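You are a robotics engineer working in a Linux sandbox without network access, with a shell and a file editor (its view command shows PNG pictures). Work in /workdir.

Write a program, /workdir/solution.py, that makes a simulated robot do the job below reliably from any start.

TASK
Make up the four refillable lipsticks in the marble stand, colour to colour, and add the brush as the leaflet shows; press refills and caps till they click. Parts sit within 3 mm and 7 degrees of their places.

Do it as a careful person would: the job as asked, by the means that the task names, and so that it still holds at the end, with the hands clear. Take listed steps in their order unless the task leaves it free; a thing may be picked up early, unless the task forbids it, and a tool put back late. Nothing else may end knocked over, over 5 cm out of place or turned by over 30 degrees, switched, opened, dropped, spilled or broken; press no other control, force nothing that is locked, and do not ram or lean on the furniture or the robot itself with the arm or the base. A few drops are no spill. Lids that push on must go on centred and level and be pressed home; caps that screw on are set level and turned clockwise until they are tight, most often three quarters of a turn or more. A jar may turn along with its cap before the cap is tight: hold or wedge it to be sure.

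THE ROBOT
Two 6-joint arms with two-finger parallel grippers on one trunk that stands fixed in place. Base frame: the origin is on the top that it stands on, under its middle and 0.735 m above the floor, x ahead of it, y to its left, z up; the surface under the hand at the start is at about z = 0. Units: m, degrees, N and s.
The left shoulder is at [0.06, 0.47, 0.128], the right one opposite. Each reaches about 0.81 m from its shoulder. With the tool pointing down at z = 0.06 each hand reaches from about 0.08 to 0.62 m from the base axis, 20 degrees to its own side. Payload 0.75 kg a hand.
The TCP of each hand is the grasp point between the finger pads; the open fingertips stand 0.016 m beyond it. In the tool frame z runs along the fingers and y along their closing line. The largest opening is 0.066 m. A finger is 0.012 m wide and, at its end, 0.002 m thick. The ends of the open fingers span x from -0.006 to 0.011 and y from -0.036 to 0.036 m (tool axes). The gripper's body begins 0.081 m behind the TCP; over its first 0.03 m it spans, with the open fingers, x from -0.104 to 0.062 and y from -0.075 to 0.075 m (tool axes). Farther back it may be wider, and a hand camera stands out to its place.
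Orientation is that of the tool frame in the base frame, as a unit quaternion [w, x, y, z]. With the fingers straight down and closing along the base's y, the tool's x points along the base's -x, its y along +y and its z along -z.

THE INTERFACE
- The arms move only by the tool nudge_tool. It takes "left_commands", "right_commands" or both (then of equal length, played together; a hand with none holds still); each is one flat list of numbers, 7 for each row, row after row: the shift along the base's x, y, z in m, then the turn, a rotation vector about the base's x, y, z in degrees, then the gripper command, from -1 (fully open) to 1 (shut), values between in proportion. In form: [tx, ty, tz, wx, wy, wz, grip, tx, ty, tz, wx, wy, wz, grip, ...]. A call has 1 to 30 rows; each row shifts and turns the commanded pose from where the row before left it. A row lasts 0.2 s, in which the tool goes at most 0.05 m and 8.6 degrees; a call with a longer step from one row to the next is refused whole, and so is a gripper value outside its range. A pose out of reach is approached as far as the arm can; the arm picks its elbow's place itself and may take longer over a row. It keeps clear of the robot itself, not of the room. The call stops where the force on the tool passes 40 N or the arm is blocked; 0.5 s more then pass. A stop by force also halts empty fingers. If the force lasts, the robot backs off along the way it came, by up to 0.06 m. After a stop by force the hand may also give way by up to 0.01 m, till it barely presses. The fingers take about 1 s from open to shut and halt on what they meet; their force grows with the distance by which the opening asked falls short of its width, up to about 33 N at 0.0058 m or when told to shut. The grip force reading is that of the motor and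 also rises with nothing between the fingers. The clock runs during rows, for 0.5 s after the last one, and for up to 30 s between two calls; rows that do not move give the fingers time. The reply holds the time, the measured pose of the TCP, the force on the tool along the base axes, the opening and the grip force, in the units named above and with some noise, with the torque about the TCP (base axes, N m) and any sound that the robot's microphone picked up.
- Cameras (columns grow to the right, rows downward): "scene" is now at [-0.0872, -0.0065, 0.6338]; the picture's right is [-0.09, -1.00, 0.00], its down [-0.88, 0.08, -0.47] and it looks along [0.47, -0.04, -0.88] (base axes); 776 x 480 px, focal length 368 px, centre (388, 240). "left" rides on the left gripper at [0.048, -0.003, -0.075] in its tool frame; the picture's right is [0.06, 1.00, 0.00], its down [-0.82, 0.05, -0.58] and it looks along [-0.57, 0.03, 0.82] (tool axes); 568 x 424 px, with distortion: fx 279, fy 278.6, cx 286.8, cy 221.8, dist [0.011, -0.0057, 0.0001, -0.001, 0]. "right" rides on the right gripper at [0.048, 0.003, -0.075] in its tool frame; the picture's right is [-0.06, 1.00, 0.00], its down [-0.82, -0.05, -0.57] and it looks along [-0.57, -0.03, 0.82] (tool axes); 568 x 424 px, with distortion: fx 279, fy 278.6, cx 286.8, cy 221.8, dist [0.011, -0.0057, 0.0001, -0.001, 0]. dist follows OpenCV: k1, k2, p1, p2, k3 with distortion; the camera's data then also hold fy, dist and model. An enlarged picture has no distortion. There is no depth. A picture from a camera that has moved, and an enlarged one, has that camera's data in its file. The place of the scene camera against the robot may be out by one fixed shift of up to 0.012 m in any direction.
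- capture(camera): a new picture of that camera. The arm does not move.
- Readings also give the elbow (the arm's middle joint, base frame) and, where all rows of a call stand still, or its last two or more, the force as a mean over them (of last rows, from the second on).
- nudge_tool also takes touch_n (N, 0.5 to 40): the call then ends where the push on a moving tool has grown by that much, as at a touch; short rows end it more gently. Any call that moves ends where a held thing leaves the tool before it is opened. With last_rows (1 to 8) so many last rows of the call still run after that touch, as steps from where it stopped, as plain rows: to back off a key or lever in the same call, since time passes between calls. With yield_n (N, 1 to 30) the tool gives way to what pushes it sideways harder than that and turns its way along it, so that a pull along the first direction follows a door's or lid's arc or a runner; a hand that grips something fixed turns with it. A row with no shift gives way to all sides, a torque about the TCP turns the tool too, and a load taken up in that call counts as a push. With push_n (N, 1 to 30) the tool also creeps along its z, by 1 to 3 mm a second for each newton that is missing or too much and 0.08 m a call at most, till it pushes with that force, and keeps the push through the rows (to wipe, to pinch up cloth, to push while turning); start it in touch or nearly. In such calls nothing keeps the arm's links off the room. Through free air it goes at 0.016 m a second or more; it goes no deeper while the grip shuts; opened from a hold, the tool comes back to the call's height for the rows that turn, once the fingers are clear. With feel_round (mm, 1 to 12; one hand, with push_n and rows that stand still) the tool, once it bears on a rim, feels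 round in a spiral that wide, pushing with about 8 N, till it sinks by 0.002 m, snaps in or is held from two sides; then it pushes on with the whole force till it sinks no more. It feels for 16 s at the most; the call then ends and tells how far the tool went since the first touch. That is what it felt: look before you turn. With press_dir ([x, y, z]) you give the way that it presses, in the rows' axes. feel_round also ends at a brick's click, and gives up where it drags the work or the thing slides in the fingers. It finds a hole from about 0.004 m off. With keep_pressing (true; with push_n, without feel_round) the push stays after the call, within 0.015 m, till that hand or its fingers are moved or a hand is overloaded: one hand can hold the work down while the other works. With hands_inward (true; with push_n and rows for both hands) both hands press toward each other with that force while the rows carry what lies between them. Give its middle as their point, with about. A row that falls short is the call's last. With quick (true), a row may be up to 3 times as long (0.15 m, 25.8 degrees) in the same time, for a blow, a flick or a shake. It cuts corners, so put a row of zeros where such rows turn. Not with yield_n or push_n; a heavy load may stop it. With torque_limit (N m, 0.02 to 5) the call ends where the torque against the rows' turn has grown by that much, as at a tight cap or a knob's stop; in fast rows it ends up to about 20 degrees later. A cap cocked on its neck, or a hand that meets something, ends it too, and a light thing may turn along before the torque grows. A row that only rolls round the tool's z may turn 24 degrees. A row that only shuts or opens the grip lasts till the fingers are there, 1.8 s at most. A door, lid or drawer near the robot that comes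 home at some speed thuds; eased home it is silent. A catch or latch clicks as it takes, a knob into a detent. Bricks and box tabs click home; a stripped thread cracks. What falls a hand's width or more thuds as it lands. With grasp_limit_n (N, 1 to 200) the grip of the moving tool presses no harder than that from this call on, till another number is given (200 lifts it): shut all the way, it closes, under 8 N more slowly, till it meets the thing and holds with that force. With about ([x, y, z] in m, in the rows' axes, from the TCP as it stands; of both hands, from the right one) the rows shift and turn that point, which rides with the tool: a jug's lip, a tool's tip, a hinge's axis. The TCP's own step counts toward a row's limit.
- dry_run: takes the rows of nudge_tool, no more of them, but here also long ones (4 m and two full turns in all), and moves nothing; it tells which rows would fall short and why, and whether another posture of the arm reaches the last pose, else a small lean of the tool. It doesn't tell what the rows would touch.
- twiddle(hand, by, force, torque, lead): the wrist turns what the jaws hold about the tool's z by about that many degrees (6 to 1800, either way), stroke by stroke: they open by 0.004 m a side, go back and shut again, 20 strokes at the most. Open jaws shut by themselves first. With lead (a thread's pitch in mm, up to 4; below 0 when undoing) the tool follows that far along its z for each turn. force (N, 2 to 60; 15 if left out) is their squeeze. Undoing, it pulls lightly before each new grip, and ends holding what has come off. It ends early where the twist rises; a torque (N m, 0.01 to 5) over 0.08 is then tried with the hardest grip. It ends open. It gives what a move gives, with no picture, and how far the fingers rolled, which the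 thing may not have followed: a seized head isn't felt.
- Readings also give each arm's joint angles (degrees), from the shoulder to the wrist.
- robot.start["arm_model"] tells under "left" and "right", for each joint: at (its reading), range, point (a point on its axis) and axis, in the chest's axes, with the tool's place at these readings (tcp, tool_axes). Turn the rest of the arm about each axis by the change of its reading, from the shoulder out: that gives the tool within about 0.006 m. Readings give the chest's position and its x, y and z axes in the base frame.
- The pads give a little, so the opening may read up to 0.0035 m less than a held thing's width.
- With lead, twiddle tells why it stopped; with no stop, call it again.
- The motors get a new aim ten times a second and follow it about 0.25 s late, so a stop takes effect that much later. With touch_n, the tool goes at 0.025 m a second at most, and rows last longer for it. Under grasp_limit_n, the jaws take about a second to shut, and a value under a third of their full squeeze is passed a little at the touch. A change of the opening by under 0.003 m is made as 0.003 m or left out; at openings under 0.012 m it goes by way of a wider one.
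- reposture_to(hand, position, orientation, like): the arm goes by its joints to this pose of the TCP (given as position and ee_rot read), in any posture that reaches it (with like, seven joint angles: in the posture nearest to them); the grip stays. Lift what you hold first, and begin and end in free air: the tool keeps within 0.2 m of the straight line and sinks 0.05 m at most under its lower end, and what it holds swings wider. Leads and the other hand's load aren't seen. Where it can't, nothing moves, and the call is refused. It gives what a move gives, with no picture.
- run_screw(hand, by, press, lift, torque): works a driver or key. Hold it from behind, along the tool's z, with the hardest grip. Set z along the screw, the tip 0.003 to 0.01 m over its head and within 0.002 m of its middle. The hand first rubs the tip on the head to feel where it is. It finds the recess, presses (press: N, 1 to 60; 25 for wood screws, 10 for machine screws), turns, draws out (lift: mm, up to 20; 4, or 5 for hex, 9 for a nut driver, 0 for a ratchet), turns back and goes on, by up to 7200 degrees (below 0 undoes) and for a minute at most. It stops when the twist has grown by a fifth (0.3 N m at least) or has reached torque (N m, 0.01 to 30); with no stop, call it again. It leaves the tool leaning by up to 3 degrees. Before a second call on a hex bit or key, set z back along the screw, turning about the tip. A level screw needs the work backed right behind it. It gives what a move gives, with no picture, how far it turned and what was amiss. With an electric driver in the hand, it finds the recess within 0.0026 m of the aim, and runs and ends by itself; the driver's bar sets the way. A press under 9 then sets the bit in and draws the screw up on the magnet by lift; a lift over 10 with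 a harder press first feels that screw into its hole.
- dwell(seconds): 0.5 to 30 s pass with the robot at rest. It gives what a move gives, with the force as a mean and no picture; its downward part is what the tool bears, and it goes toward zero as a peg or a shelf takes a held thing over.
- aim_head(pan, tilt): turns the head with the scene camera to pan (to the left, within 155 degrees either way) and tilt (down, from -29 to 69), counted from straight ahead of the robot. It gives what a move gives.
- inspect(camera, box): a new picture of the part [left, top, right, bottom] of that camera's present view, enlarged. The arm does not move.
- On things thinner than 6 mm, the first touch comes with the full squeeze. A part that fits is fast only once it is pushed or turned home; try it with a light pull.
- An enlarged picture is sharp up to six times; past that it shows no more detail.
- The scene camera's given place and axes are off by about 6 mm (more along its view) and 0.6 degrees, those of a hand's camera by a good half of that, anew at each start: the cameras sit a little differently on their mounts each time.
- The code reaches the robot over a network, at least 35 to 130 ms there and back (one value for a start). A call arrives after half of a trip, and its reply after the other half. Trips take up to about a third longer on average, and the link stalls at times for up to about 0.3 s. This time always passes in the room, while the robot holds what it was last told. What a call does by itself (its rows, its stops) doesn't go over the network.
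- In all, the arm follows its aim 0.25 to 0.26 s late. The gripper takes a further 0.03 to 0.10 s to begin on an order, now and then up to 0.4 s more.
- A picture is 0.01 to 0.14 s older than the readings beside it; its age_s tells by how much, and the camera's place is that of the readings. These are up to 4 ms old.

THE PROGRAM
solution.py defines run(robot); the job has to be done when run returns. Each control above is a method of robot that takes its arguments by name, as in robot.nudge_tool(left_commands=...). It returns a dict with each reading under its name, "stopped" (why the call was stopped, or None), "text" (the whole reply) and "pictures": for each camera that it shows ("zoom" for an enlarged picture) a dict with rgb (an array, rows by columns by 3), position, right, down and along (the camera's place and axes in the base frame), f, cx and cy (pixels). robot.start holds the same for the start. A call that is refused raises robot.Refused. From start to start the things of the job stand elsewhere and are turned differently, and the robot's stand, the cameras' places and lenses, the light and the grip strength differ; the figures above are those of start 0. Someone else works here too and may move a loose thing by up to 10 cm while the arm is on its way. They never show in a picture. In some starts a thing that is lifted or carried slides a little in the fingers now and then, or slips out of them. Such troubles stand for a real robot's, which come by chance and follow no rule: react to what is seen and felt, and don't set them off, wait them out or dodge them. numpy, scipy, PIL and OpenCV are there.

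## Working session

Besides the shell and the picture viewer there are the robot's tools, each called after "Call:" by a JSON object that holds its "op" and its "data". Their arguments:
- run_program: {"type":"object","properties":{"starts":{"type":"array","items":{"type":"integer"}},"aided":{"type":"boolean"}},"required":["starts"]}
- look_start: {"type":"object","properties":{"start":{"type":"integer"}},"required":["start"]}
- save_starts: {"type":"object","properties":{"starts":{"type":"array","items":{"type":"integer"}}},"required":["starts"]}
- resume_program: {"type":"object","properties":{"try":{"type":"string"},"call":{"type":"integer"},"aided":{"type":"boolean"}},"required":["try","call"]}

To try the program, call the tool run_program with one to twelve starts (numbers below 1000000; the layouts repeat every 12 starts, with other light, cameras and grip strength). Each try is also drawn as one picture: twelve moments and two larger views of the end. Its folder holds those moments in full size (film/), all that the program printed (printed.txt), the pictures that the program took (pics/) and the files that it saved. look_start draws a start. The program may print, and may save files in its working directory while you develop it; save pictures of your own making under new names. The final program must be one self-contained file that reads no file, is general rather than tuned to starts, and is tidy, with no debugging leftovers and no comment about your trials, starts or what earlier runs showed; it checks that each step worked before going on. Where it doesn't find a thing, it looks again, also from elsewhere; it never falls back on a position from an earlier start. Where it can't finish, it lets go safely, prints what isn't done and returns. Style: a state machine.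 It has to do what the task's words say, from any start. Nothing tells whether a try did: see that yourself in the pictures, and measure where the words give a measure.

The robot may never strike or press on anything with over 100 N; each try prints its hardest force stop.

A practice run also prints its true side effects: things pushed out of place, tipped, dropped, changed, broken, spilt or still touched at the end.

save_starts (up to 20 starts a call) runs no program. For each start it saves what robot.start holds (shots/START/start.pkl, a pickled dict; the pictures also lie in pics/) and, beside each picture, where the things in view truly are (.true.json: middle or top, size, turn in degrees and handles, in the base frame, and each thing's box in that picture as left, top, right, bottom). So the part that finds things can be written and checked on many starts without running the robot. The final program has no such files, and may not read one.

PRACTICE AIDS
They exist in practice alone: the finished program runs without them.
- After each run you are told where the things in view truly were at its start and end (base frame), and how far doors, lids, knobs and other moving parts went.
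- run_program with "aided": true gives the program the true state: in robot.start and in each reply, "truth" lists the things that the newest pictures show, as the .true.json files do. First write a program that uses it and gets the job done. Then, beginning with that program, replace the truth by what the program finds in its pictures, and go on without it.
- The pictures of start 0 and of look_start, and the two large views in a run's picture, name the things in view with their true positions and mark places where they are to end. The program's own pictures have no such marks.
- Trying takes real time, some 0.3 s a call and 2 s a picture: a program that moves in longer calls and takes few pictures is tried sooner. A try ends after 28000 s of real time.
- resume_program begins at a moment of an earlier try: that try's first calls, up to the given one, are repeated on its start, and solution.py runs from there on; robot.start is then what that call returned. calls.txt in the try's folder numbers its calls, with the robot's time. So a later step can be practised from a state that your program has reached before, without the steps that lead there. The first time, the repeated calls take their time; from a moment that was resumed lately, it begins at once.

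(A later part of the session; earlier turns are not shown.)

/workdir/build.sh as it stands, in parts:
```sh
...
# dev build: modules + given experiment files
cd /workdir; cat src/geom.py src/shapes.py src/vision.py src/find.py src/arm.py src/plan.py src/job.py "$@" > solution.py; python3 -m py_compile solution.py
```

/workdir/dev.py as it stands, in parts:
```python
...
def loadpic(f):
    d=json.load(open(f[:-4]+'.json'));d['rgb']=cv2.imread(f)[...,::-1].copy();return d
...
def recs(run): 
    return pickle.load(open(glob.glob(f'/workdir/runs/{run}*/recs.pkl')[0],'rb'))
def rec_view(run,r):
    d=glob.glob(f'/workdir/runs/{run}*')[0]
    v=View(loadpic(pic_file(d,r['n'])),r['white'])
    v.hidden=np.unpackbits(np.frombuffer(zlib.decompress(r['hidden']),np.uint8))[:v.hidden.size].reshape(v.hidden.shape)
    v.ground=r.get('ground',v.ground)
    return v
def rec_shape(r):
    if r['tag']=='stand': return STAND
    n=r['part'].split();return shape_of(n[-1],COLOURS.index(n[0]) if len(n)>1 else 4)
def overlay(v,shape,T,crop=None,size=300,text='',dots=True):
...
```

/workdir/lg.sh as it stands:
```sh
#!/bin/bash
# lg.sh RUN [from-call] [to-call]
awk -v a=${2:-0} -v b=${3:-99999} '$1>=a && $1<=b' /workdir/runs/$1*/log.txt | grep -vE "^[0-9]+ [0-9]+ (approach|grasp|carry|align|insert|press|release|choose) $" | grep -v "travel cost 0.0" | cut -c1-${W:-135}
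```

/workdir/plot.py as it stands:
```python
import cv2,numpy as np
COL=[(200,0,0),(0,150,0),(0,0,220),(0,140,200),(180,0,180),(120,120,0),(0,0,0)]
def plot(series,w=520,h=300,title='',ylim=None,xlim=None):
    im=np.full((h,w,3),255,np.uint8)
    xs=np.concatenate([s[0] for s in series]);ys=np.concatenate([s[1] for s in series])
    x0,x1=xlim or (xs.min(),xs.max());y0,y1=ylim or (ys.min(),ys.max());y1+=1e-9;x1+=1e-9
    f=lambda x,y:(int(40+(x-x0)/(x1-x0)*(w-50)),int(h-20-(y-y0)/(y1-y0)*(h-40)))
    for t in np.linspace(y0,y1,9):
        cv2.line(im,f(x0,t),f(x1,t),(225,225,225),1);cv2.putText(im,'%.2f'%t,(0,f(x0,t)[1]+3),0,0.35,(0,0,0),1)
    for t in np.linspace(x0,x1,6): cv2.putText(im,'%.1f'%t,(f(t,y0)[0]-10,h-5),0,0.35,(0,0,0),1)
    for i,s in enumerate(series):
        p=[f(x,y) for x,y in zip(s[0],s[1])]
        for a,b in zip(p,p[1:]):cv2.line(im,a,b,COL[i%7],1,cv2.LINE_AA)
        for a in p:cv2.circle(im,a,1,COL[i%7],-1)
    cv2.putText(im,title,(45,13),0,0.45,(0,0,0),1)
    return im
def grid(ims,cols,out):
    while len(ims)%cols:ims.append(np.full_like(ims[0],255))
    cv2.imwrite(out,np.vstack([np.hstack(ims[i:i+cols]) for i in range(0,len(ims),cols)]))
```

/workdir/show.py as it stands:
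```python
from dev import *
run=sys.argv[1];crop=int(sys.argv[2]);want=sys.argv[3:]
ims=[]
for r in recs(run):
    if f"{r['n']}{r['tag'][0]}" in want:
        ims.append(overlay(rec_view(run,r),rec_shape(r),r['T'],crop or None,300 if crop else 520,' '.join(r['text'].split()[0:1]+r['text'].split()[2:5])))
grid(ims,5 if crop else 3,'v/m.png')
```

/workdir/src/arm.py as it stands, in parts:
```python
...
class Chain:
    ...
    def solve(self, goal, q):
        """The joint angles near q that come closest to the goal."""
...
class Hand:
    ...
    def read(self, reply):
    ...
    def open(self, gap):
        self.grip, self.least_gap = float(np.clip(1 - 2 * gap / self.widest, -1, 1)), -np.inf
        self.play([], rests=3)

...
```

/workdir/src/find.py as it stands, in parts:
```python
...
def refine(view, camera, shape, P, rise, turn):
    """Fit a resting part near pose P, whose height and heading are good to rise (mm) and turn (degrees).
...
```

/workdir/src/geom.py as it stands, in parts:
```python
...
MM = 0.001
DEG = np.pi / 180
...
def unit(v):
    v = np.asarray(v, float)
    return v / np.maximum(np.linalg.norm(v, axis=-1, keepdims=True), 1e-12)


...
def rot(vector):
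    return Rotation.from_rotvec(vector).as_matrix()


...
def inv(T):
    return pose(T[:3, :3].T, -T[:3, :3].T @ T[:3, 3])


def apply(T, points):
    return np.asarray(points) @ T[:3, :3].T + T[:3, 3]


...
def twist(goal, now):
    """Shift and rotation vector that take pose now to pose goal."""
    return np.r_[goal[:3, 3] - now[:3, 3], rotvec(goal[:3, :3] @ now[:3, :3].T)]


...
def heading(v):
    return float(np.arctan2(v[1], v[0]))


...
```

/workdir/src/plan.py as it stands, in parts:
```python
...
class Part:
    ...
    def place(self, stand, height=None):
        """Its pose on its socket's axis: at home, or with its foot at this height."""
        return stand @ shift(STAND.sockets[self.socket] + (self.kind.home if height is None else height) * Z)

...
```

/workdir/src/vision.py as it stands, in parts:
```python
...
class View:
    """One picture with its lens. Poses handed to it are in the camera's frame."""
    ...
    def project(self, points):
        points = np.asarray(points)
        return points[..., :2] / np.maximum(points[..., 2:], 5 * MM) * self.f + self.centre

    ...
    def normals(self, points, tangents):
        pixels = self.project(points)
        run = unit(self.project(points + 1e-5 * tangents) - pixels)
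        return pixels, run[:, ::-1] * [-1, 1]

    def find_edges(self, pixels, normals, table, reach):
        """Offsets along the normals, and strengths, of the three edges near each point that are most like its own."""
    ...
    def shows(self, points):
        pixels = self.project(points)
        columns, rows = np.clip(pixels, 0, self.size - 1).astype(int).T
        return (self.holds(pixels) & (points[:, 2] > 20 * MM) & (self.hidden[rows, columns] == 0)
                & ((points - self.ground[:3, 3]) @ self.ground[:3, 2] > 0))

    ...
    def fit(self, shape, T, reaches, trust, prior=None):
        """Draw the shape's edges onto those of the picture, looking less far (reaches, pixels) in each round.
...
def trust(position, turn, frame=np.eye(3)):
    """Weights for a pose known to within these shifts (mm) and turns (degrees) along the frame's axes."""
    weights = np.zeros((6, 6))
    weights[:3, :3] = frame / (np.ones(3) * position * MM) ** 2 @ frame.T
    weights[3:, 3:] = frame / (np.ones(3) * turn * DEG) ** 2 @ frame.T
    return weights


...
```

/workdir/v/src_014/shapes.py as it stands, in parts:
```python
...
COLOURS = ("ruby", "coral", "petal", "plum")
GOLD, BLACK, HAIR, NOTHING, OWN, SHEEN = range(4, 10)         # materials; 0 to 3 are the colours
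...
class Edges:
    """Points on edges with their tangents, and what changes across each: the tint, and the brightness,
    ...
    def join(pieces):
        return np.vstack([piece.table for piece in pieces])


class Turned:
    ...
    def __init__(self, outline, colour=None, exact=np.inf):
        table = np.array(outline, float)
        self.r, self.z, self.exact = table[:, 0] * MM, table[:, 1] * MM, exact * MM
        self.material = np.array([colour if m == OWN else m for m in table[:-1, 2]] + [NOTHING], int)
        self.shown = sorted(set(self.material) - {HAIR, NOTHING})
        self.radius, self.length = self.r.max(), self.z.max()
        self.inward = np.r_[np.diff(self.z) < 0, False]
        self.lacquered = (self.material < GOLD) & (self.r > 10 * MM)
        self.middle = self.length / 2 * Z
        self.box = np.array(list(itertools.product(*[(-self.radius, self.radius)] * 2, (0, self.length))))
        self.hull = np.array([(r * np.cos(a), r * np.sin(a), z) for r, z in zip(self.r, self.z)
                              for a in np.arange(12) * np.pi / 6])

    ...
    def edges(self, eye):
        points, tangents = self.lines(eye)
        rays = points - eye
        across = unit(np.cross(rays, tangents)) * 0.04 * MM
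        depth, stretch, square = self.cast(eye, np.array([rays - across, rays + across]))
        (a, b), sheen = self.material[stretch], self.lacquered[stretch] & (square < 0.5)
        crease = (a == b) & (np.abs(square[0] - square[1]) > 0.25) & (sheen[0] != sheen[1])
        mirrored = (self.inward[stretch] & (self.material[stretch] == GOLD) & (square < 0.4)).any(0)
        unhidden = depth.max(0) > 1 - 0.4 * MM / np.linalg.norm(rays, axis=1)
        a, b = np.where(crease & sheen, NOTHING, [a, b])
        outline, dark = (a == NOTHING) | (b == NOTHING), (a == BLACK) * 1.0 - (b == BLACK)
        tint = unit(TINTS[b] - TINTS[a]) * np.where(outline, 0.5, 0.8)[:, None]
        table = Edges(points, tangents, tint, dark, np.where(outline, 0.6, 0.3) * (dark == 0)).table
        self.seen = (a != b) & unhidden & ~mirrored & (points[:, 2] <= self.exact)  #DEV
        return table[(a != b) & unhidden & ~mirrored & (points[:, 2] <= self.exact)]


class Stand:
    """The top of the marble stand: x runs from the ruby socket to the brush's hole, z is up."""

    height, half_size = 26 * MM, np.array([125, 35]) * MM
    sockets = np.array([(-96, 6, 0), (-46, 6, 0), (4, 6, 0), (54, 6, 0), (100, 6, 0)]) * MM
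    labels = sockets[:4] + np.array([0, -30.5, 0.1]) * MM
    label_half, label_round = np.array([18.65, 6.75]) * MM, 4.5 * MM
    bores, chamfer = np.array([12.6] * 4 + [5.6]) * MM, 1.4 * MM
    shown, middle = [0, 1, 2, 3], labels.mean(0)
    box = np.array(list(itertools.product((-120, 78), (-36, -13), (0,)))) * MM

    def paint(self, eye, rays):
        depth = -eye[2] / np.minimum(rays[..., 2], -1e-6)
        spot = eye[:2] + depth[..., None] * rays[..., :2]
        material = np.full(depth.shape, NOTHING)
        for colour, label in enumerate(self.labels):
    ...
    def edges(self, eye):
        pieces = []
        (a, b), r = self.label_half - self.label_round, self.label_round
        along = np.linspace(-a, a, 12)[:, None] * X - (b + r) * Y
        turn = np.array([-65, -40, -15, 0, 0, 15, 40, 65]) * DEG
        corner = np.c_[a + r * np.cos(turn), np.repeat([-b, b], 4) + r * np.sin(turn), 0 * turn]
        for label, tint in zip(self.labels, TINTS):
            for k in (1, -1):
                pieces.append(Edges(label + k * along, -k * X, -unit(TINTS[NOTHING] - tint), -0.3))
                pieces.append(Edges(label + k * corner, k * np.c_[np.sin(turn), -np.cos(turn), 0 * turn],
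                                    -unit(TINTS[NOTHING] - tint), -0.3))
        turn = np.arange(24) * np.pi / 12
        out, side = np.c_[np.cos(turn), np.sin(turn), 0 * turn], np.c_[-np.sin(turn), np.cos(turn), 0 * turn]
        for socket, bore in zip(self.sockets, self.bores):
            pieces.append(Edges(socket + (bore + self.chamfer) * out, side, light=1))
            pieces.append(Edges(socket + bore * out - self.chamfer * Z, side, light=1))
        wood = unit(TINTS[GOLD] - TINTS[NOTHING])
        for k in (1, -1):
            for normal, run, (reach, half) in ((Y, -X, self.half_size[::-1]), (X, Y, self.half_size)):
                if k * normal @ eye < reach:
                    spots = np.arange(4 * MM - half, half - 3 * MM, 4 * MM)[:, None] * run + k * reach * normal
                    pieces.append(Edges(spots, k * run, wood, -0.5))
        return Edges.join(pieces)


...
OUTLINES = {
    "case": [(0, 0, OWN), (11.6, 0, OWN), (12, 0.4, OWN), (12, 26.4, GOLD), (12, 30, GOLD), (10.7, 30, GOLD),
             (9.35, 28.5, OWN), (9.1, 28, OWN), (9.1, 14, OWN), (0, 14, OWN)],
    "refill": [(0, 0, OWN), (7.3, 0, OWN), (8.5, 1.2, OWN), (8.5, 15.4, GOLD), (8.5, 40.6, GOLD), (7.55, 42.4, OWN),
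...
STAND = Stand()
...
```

```bash
cd /workdir && export OMP_NUM_THREADS=1; for s in 1 2 4 5 6; do echo == $s; ./lg.sh 016_start$s | awk '/plan plum cap/{f=1} f' | grep -E " (foot|stand|push|BLOCKED|check|over) " | head -$([ $s = 5 ] && echo 40 || echo 22) | cut -c1-80; done
```

```text
== 1
151 228 over [87.4 38.8 51.4 -12.1 82.1 50.2]
152 228 stand 0.86
152 228 foot [-0.9 0.7 64.6] [0.4 1.8 63.2] tilt 2.2
160 236 stand 0.86
160 236 foot [1.5 1.1 63.0] [1.9 1.5 62.9] tilt 0.4
168 243 stand 0.85
168 243 foot [-0.8 -0.6 61.9] [-0.7 -0.9 62.0] tilt 0.2
176 251 stand 0.85
176 251 foot [-1.7 1.0 62.5] [-2.1 1.2 62.4] tilt 0.3
184 259 stand 0.85
184 259 foot [0.6 -0.6 63.0] [1.0 -0.7 63.0] tilt 0.3
192 268 push [0.0 -0.2 44.2] [-0.3 0.1 0.7] 1.6 False
193 269 push [0.5 -2.3 41.8] [1.7 -4.5 9.5] 10.4 False
193 269 BLOCKED 
196 273 stand 0.86
196 273 foot [-1.9 -3.2 73.2] [-0.8 -3.5 72.1] tilt 1.7
198 275 stand 0.86
198 275 foot [0.5 -1.9 67.7] [-1.3 0.1 68.6] tilt 1.6
206 282 stand 0.88
206 282 foot [0.1 1.5 60.5] [0.2 1.2 59.9] tilt 0.6
214 290 stand 0.87
214 290 foot [-0.1 0.4 61.6] [-0.1 0.5 61.6] tilt 0.1
== 2
168 263 over [81.7 32.5 62.8 -3.6 72.7 9.5]
169 263 stand 0.91
169 263 foot [0.7 5.5 67.3] [1.0 6.5 68.6] tilt 1.3
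171 264 stand 0.90
171 264 foot [-0.4 -1.8 67.9] [0.4 -1.9 68.3] tilt 0.8
179 272 stand 0.93
179 272 foot [-1.3 -0.2 61.2] [-1.8 -0.2 60.6] tilt 0.7
187 280 stand 0.93
187 280 foot [0.0 -1.8 64.6] [0.4 -1.8 65.1] tilt 0.8
192 284 stand 0.91
192 284 foot [0.3 0.2 62.5] [0.3 0.2 62.4] tilt 0.2
196 290 push [0.5 0.9 41.1] [-0.3 -1.4 1.1] 1.5 False
197 291 push [0.7 -0.4 35.0] [-0.6 -1.6 1.3] 1.7 False
198 292 push [0.8 -1.0 28.6] [-0.3 -0.4 1.6] 2.0 False
199 293 push [0.9 -0.2 23.2] [0.4 -1.4 2.1] 2.5 False
200 294 push [0.9 -0.0 20.1] [-0.1 -0.4 3.8] 4.2 False
201 295 push [1.1 -1.2 20.1] [0.2 -0.9 8.2] 8.6 False
202 296 push [1.5 -1.8 20.1] [-0.4 -2.3 9.3] 9.7 False
203 298 push [1.9 -2.4 19.9] [-0.7 0.7 11.0] 11.4 False
204 299 push [2.4 -3.4 19.8] [-0.6 2.0 13.1] 13.5 False
205 300 push [2.7 -4.5 19.7] [0.1 0.3 15.4] 15.8 False
206 301 push [3.0 -5.3 19.7] [-0.1 0.4 17.0] 17.4 False
== 4
191 284 over [82.8 37.4 54.0 5.9 81.1 142.7]
192 284 stand 0.91
192 284 foot [-1.1 1.8 65.1] [1.2 1.8 65.7] tilt 2.7
197 288 stand 0.90
197 288 foot [-0.2 0.0 62.1] [-0.0 0.5 61.7] tilt 0.1
205 298 push [-1.7 -0.0 44.7] [-0.7 -0.9 2.0] 4.3 False
206 299 push [-1.4 -1.9 43.2] [1.0 -0.2 6.4] 8.7 False
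206 299 BLOCKED 
209 303 stand 0.86
209 303 foot [-0.4 -3.0 70.9] [0.5 -2.7 71.2] tilt 1.4
217 310 stand 0.89
217 310 foot [-0.1 1.3 63.9] [-0.3 1.8 63.7] tilt 0.2
220 313 stand 0.86
220 313 foot [-0.0 -0.1 62.0] [0.1 -0.6 62.2] tilt 0.2
224 318 push [-0.2 -0.4 43.9] [0.7 -0.5 1.9] 0.9 False
225 319 push [-0.2 -0.4 37.4] [-0.5 -1.2 0.8] 0.0 False
226 321 push [-0.4 0.4 30.5] [-0.5 0.5 1.7] 0.9 False
227 322 push [-0.1 -0.1 26.0] [1.4 0.7 1.5] 0.7 False
228 323 push [-0.3 -0.3 20.2] [0.7 -0.4 2.7] 1.9 False
229 324 push [-0.7 -2.0 19.6] [0.5 -2.8 7.1] 6.3 False
230 325 push [-0.9 -2.3 18.8] [0.9 -1.4 7.4] 6.6 True
234 330 stand 0.90
== 5
213 345 over [74.7 37.5 54.3 8.8 77.5 -33.7]
214 345 stand 0.90
214 345 foot [1.1 0.2 64.4] [3.4 0.7 65.2] tilt 3.3
216 347 stand 0.89
216 347 foot [-0.7 -2.1 70.9] [-2.0 0.1 67.5] tilt 3.0
224 355 stand 0.92
224 355 foot [0.2 2.0 64.8] [1.4 2.0 67.2] tilt 0.7
229 360 stand 0.89
229 360 foot [-0.2 0.3 61.5] [-1.6 -0.4 59.7] tilt 0.7
237 368 stand 0.91
237 368 foot [-0.8 0.1 60.7] [0.3 0.7 62.0] tilt 0.3
245 378 push [1.2 -2.2 44.6] [1.1 -5.5 8.4] 9.3 False
245 378 BLOCKED 
248 382 stand 0.90
248 382 foot [-0.5 -3.5 76.9] [-1.3 -5.2 74.3] tilt 3.1
250 384 stand 0.92
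250 384 foot [0.4 -0.1 65.3] [1.8 1.4 69.5] tilt 3.0
252 385 stand 0.91
252 385 foot [-0.1 -1.4 71.8] [-1.3 -0.7 68.4] tilt 1.6
260 394 stand 0.88
260 394 foot [0.2 -0.9 62.8] [0.9 -1.1 65.0] tilt 0.3
268 402 stand 0.89
268 402 foot [-0.4 -0.3 62.1] [-1.4 -0.9 60.4] tilt 0.3
276 410 stand 0.90
276 410 foot [-0.1 -3.2 67.3] [0.9 -2.2 68.6] tilt 0.8
284 418 stand 0.88
284 418 foot [-1.0 1.5 59.5] [-0.8 1.2 59.4] tilt 0.8
292 428 push [-0.2 -1.3 43.8] [2.5 -3.0 9.7] 9.5 False
292 428 BLOCKED 
295 432 stand 0.87
295 432 foot [-0.3 -1.1 70.4] [-0.9 -1.1 69.4] tilt 1.3
303 440 stand 0.86
303 440 foot [-1.0 0.1 64.1] [-0.1 0.6 65.5] tilt 0.4
311 450 push [-1.6 -1.3 45.3] [-0.9 4.3 3.4] 2.8 False
312 451 push [-0.5 -3.7 45.1] [1.5 -2.7 9.1] 8.5 False
312 451 BLOCKED 
315 455 stand 0.89
315 455 foot [-1.5 -0.3 67.8] [-2.1 0.3 66.3] tilt 2.3
323 463 stand 0.91
323 463 foot [0.7 1.9 58.4] [0.8 0.9 59.9] tilt 1.6
== 6
149 236 over [84.2 38.1 53.4 -12.0 78.3 39.5]
150 236 stand 0.84
150 236 foot [2.0 -1.9 65.2] [3.2 -1.5 63.8] tilt 1.2
153 239 stand 0.84
153 239 foot [-0.2 -0.2 62.0] [0.2 0.1 61.7] tilt 0.5
161 248 push [-0.4 -0.7 41.7] [0.4 -1.8 2.3] 3.0 False
162 249 push [-1.1 -0.6 35.3] [0.4 -1.2 1.2] 1.9 False
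163 251 push [-1.5 -0.4 28.7] [0.2 -1.5 1.7] 2.4 False
164 252 push [-2.1 0.1 23.7] [0.8 -1.6 2.7] 3.4 False
165 253 push [-1.9 -0.3 20.1] [0.7 -0.9 1.8] 2.5 False
166 254 push [-1.6 -1.3 19.5] [1.1 -4.2 7.4] 8.1 False
167 255 push [-1.3 -1.9 19.3] [-0.3 -3.9 10.1] 10.8 False
168 256 push [-1.2 -2.0 19.4] [0.4 -3.8 12.0] 12.7 False
169 258 push [-1.0 -2.3 19.3] [0.9 -3.0 13.8] 14.5 False
170 259 push [-0.4 -3.1 19.2] [0.8 -1.0 14.5] 15.2 False
171 260 push [-0.1 -3.6 19.4] [-0.5 0.3 16.3] 17.0 False
172 261 push [0.1 -3.9 19.3] [0.2 0.5 17.7] 18.4 False
173 262 push [0.6 -4.3 18.3] [0.8 2.4 19.4] 20.1 True
177 267 stand 0.85
177 267 check plum cap 0.70 [1.2 0.8 -1.1 0.4 -1.5 -0.0] True
184 275 check plum cap 0.74 [1.6 -1.0 -3.9 -0.7 0.1 -0.0] True
```

```bash
cd /workdir && export OMP_NUM_THREADS=1; python3 show.py 016_start5 0 229s 237s 237h 250s 252s 303s
```

```text
(no output)
```

View /workdir/v/m.png

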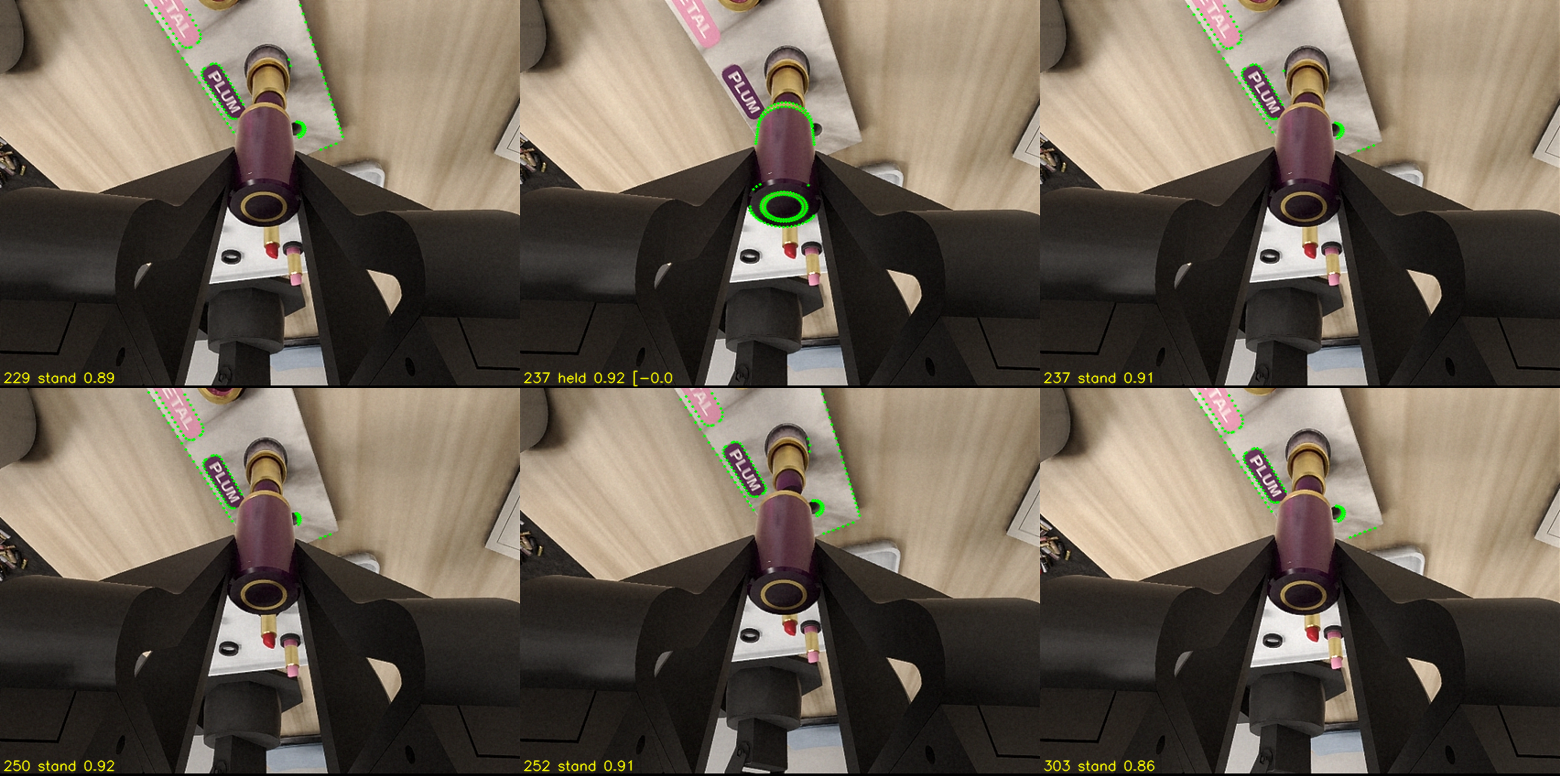

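```bash
cd /workdir && export OMP_NUM_THREADS=1; cat > ba.py <<'E'
from dev import *
groups=['lab-y','lab+y','lab-x','lab+x','sock_top','sock_low','hole_top','hole_low','out-y','out+y','out-x','out+x']
def group(t):
    p=t[:,:3]/MM;g=np.full(len(t),-1);n=np.zeros((len(t),3))
    lab=(p[:,2]>0.05)
    c=STAND.labels[np.abs(p[:,None,0]-STAND.labels[:,0]/MM).argmin(1)]/MM
    d=p-c;hor=np.abs(t[:,3])>0.7
    g[lab&hor&(d[:,1]<0)]=0;g[lab&hor&(d[:,1]>0)]=1;g[lab&~hor&(d[:,0]<0)]=2;g[lab&~hor&(d[:,0]>0)]=3
    n[g==0]=-Y;n[g==1]=Y;n[g==2]=-X;n[g==3]=X
    oy=~lab&(np.abs(np.abs(p[:,1])-STAND.half_size[1]/MM)<0.01)&(np.abs(t[:,3])>0.999);ox=~lab&(np.abs(np.abs(p[:,0])-STAND.half_size[0]/MM)<0.01)
    g[oy&(p[:,1]<0)]=8;g[oy&(p[:,1]>0)]=9;g[ox&(p[:,0]<0)]=10;g[ox&(p[:,0]>0)]=11
    n[g==8]=-Y;n[g==9]=Y;n[g==10]=-X;n[g==11]=X
    s=g<0;k=np.abs(p[:,None,0]-STAND.sockets[:,0]/MM).argmin(1);o=unit((p-STAND.sockets[k]/MM)*[1,1,0])
    g[s]=(4+2*(k==4)+(p[:,2]<-0.5))[s];n[s]=o[s]
    return g,n
H=np.zeros((12,12));b=np.zeros(12);rows=[]
for run in sorted(glob.glob('runs/01[56]_*')):
    run=run[5:];Hr=np.zeros((12,12));br=np.zeros(12);cnt=0
    for r in recs(run):
        if r['tag']!='stand' or float(r['text'].split()[3])<0.75: continue
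        v=rec_view(run,r);T=r['T'];t=STAND.edges(inv(T)[:3,3]);t=t[v.shows(apply(T,t[:,:3]))];P=apply(T,t[:,:3])
        px,nm=v.normals(P,t[:,3:6]@T[:3,:3].T);off,st=v.find_edges(px,nm,t,2.5);off,st=off[:,0],st[:,0]
        pull=np.c_[nm,-(nm*(px-v.centre)).sum(1)/v.f]*v.f/P[:,2:]
        g,n=group(t);K=np.zeros((len(t),12));K[np.arange(len(t)),g]=(pull*(n@T[:3,:3].T)).sum(1)*MM
        J=np.c_[pull,np.cross(P-P.mean(0),pull)];w=(st>4)*1.0/(1+(off/1.0)**2)
        A=(J.T*w)@J;C=(J.T*w)@K
        Hr+=(K.T*w)@K-C.T@np.linalg.solve(A,C);br+=(K.T*w)@off-C.T@np.linalg.solve(A,(J.T*w)@off);cnt+=1
    print(run,cnt,np.linalg.solve(Hr+np.eye(12)*20,br));H+=Hr;b+=br
print(groups);print(np.linalg.solve(H+np.eye(12)*20,b))
E
python3 ba.py
```

```text
015_start0 6 [-0.04 -0.19 -0.28 -0.05 -0.15 -0.15 -0.2  -0.13 -0.09 -0.32 -0.26 -0.36]
015_start3 7 [-0.05 -0.22 -0.22 -0.07 -0.16 -0.18 -0.19 -0.17 -0.14 -0.3  -0.25 -0.4 ]
015_start5 8 [-0.01 -0.17 -0.31  0.08 -0.14 -0.14 -0.1  -0.15 -0.16 -0.37 -0.12 -0.25]
016_start1 24 [-0.06 -0.14 -0.16 -0.11 -0.14 -0.19 -0.13 -0.16 -0.18 -0.35 -0.23 -0.47]
016_start2 24 [-0.03 -0.11 -0.23 -0.06 -0.13 -0.16 -0.13 -0.15 -0.26 -0.41 -0.25 -0.46]
016_start4 24 [-0.07 -0.13 -0.26 -0.11 -0.17 -0.2  -0.16 -0.19 -0.29 -0.22 -0.36 -0.58]
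016_start5 48 [ 0.03 -0.23 -0.28 -0.06 -0.12 -0.18 -0.36 -0.14 -0.24 -0.19 -0.18 -0.35]
016_start6 18 [-0.11 -0.19 -0.18 -0.13 -0.2  -0.21 -0.12 -0.26 -0.28 -0.27 -0.05 -0.35]
016_start7 46 [-0.04 -0.11 -0.2  -0.03 -0.1  -0.15 -0.07 -0.12 -0.41 -0.3  -0.26 -0.62]
['lab-y', 'lab+y', 'lab-x', 'lab+x', 'sock_top', 'sock_low', 'hole_top', 'hole_low', 'out-y', 'out+y', 'out-x', 'out+x']
[-0.05 -0.14 -0.25 -0.05 -0.13 -0.17 -0.14 -0.16 -0.27 -0.31 -0.31 -0.57]
```

```bash
cd /workdir && export OMP_NUM_THREADS=1; cat > sh2.py <<'E'
from dev import *
# sh2.py tag partname crop run...
tag,part,crop=sys.argv[1],sys.argv[2],int(sys.argv[3]);ims=[]
for run in sys.argv[4:]:
    for r in [r for r in recs(run) if r['tag']==tag and part in (r['part'] or '')][:int(os.environ.get('N',1))]:
        v=rec_view(run,r)
        ims.append(overlay(v,rec_shape(r),r['T'],crop or None,300 if crop else 520,run[-2:]+' '+' '.join(r['text'].split()[0:1]+r['text'].split()[3:6])))
        if os.environ.get('RAW'): ims.append(overlay(v,rec_shape(r),r['T'],crop or None,300 if crop else 520,'',dots=False))
grid(ims,(6 if os.environ.get('RAW') else 5) if crop else 3,'v/m.png')
E
RAW=1 python3 sh2.py check "petal case" 110 016_start1 016_start2 016_start4 016_start5 016_start6 016_start7; grep -h "check petal" runs/016_*/log.txt
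```

```text
90 137 check petal case 0.78 [0.9 -2.7 -6.7 0.9 0.5 -0.0] False
105 160 check petal case 0.71 [0.4 -0.8 -2.5 0.4 -1.2 -0.0] False
113 163 check petal case 0.77 [0.9 1.5 -5.7 0.8 0.9 -0.0] False
148 244 check petal case 0.76 [0.8 -3.4 -7.2 0.6 0.3 -0.0] False
85 135 check petal case 0.73 [0.6 -4.0 -8.1 1.0 0.7 0.1] False
374 482 check petal case 0.77 [0.3 -2.1 -6.8 0.5 0.8 0.0] False
```

View /workdir/v/m.png

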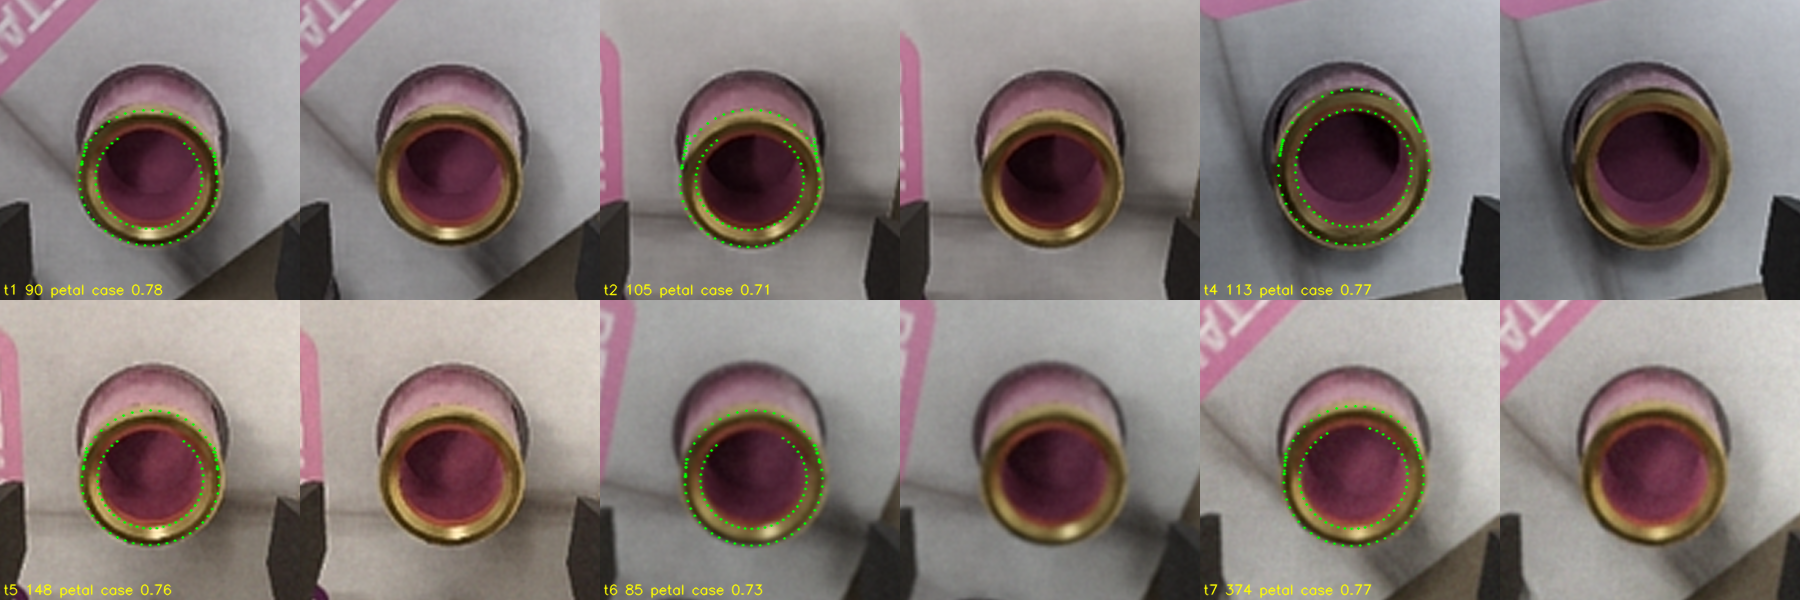

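```bash
cd /workdir && export OMP_NUM_THREADS=1; cp -r src v/src_016; python3 - <<'E'
import re
s=open('src/shapes.py').read()
s=s.replace("""        self.lacquered = (self.material < GOLD) & (self.r > 10 * MM)
""","""        self.glossy = (self.material <= GOLD) & (self.r > 11 * MM)
        self.lacquered = self.glossy & (self.material < GOLD)
""")
s=s.replace("(a, b), sheen = self.material[stretch], self.lacquered[stretch] & (square < 0.5)","(a, b), sheen = self.material[stretch], self.glossy[stretch] & (square < 0.5)")
s=s.replace("""    labels = sockets[:4] + np.array([0, -30.5, 0.1]) * MM
    label_half, label_round = np.array([18.65, 6.75]) * MM, 4.5 * MM
    bores, chamfer = np.array([12.6] * 4 + [5.6]) * MM, 1.4 * MM""","""    labels = sockets[:4] + np.array([0.1, -30.55, 0.1]) * MM
    label_half, label_round = np.array([18.5, 6.65]) * MM, 4.4 * MM
    bores, chamfer, bevel = np.array([12.45] * 4 + [5.45]) * MM, 1.4 * MM, 0.8 * MM""")
s=s.replace("pieces.append(Edges(spots, k * run, wood, -0.5))","pieces.append(Edges(spots - self.bevel * Z, k * run, wood, -0.5))")
open('src/shapes.py','w').write(s)
E
sed -i 's/T=r\[.T.\];t=STAND/T=v.fit(STAND,r["T"],(3,2,2),trust(30,5))[0];t=STAND/; s/lab=(p\[:,2\]>0.05)/lab=(p[:,2]>0.05)/' ba.py; python3 ba.py
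cat > ck.py <<'E'
from dev import *
for run in sorted(glob.glob('runs/01[56]_*')):
    run=run[5:];R=recs(run);out=[]
    for a,r in zip(R,R[1:]):
        if r['tag']=='check' and a['tag']=='stand' and a['n']==r['n']:
            va=rec_view(run,a);va.ground=View(loadpic('start0/pics/000_left.png')).ground;T=va.fit(STAND,a['T'],(3,2,2),trust(30,5))[0]
            v=rec_view(run,r);n=r['part'].split();part=Part(n[-1],COLOURS.index(n[0]) if len(n)>1 else 4)
            cam=inv(T);home=part.place(np.eye(4));s,P=refine(v,cam,part.shape,home,3,3)
            out.append('%s %.2f %s'%(r['part'],s,np.round(twist(P,home)[:3]/MM,1)))
    print(run,' | '.join(out))
E
python3 ck.py
```

```text
015_start0 6 [-0.01 -0.05 -0.14  0.01 -0.08 -0.07 -0.16 -0.05  0.03 -0.14  0.04 -0.01]
015_start3 7 [-0.02 -0.07 -0.09 -0.   -0.08 -0.11 -0.16 -0.09  0.02 -0.11  0.05 -0.01]
015_start5 8 [ 0.03 -0.03 -0.15  0.11 -0.04 -0.06 -0.1  -0.08 -0.   -0.18  0.13  0.09]
016_start1 24 [-0.01  0.01  0.   -0.06 -0.03 -0.08 -0.04 -0.07 -0.09 -0.11  0.19 -0.12]
016_start2 24 [ 0.02  0.02 -0.02 -0.04 -0.03 -0.06 -0.02 -0.01 -0.12 -0.14  0.21  0.05]
016_start4 24 [-0.   -0.01 -0.07 -0.07 -0.08 -0.08 -0.08 -0.08 -0.16 -0.09  0.14 -0.31]
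016_start5 48 [ 0.07 -0.09 -0.09 -0.04  0.01 -0.08 -0.23 -0.03 -0.04  0.05  0.15 -0.  ]
016_start6 18 [-0.05 -0.04 -0.01 -0.08 -0.09 -0.11 -0.02 -0.14 -0.1  -0.09  0.43  0.12]
016_start7 46 [-0.04  0.06 -0.01  0.02 -0.01 -0.08 -0.01 -0.02 -0.13 -0.01  0.04 -0.03]
['lab-y', 'lab+y', 'lab-x', 'lab+x', 'sock_top', 'sock_low', 'hole_top', 'hole_low', 'out-y', 'out+y', 'out-x', 'out+x']
[-0.01  0.01 -0.06 -0.02 -0.03 -0.07 -0.05 -0.04 -0.11 -0.05  0.22 -0.06]
015_start0 plum case 0.72 [ 0.3 -0.  -4. ]
015_start3 plum case 0.68 [ 0.8  0.7 -4.8] | brush 0.87 [ 0.6 -3.   3.3]
015_start5 plum case 0.61 [-0.5 -0.4 -1.6]
016_start1 plum case 0.71 [ 1.   0.2 -4.2] | petal case 0.75 [ 2.5  2.1 -6.4] | plum refill 0.60 [ 1.  -1.  -0.8] | plum cap 0.77 [ 0.5  0.2 -1. ]
016_start2 plum case 0.74 [ 0.2  1.1 -4.3] | petal case 0.72 [ 1.2  0.5 -4.1] | plum refill 0.62 [-1.  -1.5 -3. ] | plum cap 0.68 [-0.5  0.7 -0.4]
016_start4 plum case 0.62 [ 0.5  0.1 -2.3] | petal case 0.71 [-1.3  1.  -5.4] | plum refill 0.69 [ 0.3 -0.2  1.4] | plum cap 0.88 [-0.2  0.5 -0.7]
016_start5 plum case 0.68 [-0.7 -0.6 -1.9] | petal case 0.72 [ 3.1 -0.5 -6. ] | plum refill 0.63 [-2.   2.5 -5.9] | plum cap 0.77 [-0.1  0.1 -1.4]
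016_start6 plum case 0.67 [ 0.2  0.1 -4. ] | petal case 0.70 [ 3.4  1.4 -6.8] | plum refill 0.68 [-1.8 -1.4 -4.8] | plum cap 0.70 [-0.8  1.2 -1.6]
016_start7 petal case 0.75 [ 1.9  1.6 -6.7]
```

```bash
cd /workdir && export OMP_NUM_THREADS=1; cat > rc.py <<'E'
from dev import *
# radial profiles of seated parts, in the plane of a given height
kind,zs,colour=sys.argv[1],[float(z) for z in sys.argv[2].split(',')],sys.argv[3]
ims=[]
for run in sorted(glob.glob('runs/016_*')):
    run=run[5:];R=recs(run)
    for a,r in zip(R,R[1:]):
        if r['tag']=='check' and a['tag']=='stand' and a['n']==r['n'] and r['part']==colour+' '+kind:
            va=rec_view(run,a);va.ground=View(loadpic('start0/pics/000_left.png')).ground;T=va.fit(STAND,a['T'],(3,2,2),trust(30,5))[0]
            v=rec_view(run,r);part=Part(kind,COLOURS.index(colour));cam=inv(T);home=part.place(np.eye(4))
            Tp=v.fit(part.shape,T@home,(5,4,3,2),trust([3,3,0.05],0.05,T[:3,:3]))[0]
            for z in zs:
                g=np.linspace(-16,16,321)*MM;f=heading(inv(Tp)[:3,3]);G=np.stack(np.meshgrid(g,g[::-1],[z*MM]),-1)[:,:,0]@rot(Z*(f-np.pi/2)).T
                im=cv2.remap(v.rgb[...,::-1],np.float32(v.project(apply(Tp,G))),None,cv2.INTER_CUBIC)
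                for rad in eval(sys.argv[4]):
                    for t in np.arange(0,360,10)*DEG: cv2.circle(im,(int(round((160+rad*10*np.cos(t))*16)),int(round((160+rad*10*np.sin(t))*16))),12,(0,255,0),-1,cv2.LINE_AA,4)
                cv2.putText(im,run[-2:]+' '+str(np.round(twist(cam@Tp,home)[:2]/MM,1)),(3,315),0,0.45,(0,255,255));ims.append(im)
grid(ims,5,'v/m.png')
E
python3 rc.py case 30 plum "(9.1,12)"; cp v/m.png v/a.png; python3 rc.py case 30 petal "(9.1,12)"; python3 -c "
import cv2,numpy as np
a=cv2.imread('v/a.png');b=cv2.imread('v/m.png');cv2.imwrite('v/m.png',np.vstack([a[:322],b[:322]]))"
```

```text
(no output)
```

View /workdir/v/m.png

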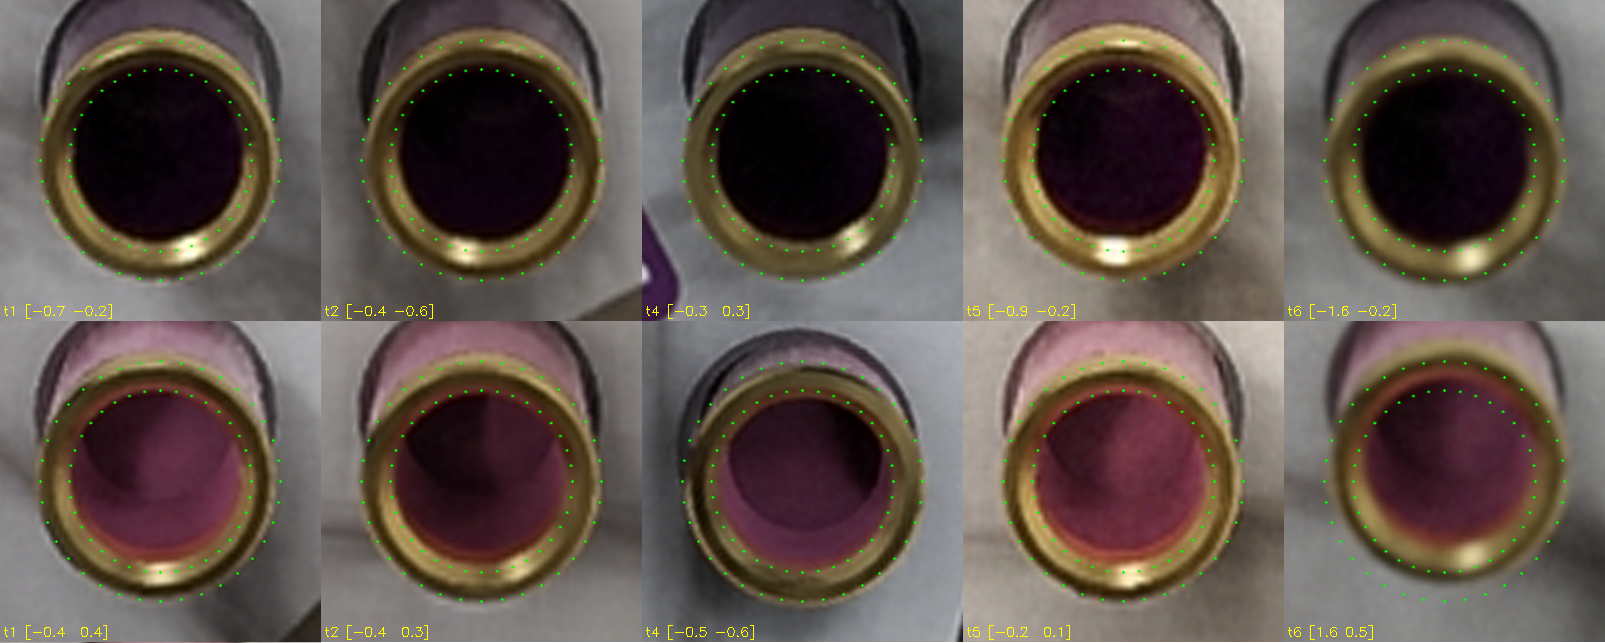

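```bash
cd /workdir && export OMP_NUM_THREADS=1; python3 - <<'E'
s=open('src/shapes.py').read()
s=s.replace("""    "case": [(0, 0, OWN), (11.6, 0, OWN), (12, 0.4, OWN), (12, 26.4, GOLD), (12, 30, GOLD), (10.7, 30, GOLD),
             (9.35, 28.5, OWN), (9.1, 28, OWN), (9.1, 14, OWN), (0, 14, OWN)],""","""    "case": [(0, 0, OWN), (11.5, 0, OWN), (11.9, 0.4, OWN), (11.9, 26.4, GOLD), (11.85, 29.5, GOLD), (11.4, 30, GOLD),
             (10.5, 30, GOLD), (9, 28.4, OWN), (8.8, 28, OWN), (8.8, 14, OWN), (0, 14, OWN)],""")
open('src/shapes.py','w').write(s)
E
python3 ck.py; python3 rc.py refill 42 plum "(6.4,8.5)"
```

```text
015_start0 plum case 0.76 [-0.2 -0.1 -1.6]
015_start3 plum case 0.72 [-0.3  0.4 -2.1] | brush 0.87 [ 0.6 -3.   3.3]
015_start5 plum case 0.63 [-1.1 -0.6  0.2]
016_start1 plum case 0.72 [-0.2 -0.  -1.2] | petal case 0.77 [ 1.3  1.7 -3.3] | plum refill 0.60 [ 1.  -1.  -0.8] | plum cap 0.77 [ 0.5  0.2 -1. ]
016_start2 plum case 0.74 [-0.4  0.1 -1.3] | petal case 0.77 [ 0.2  0.3 -1.4] | plum refill 0.62 [-1.  -1.5 -3. ] | plum cap 0.68 [-0.5  0.7 -0.4]
016_start4 plum case 0.62 [-0.3  0.1  0.1] | petal case 0.79 [-1.2  0.3 -2.7] | plum refill 0.69 [ 0.3 -0.2  1.4] | plum cap 0.88 [-0.2  0.5 -0.7]
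016_start5 plum case 0.72 [-1.3 -0.7  0.1] | petal case 0.75 [ 1.9 -0.3 -3. ] | plum refill 0.63 [-2.   2.5 -5.9] | plum cap 0.77 [-0.1  0.1 -1.4]
016_start6 plum case 0.67 [-0.5  0.1 -1.5] | petal case 0.73 [ 2.8  1.  -4.1] | plum refill 0.68 [-1.8 -1.4 -4.8] | plum cap 0.70 [-0.8  1.2 -1.6]
016_start7 petal case 0.77 [ 1.2  1.  -3.5]
```

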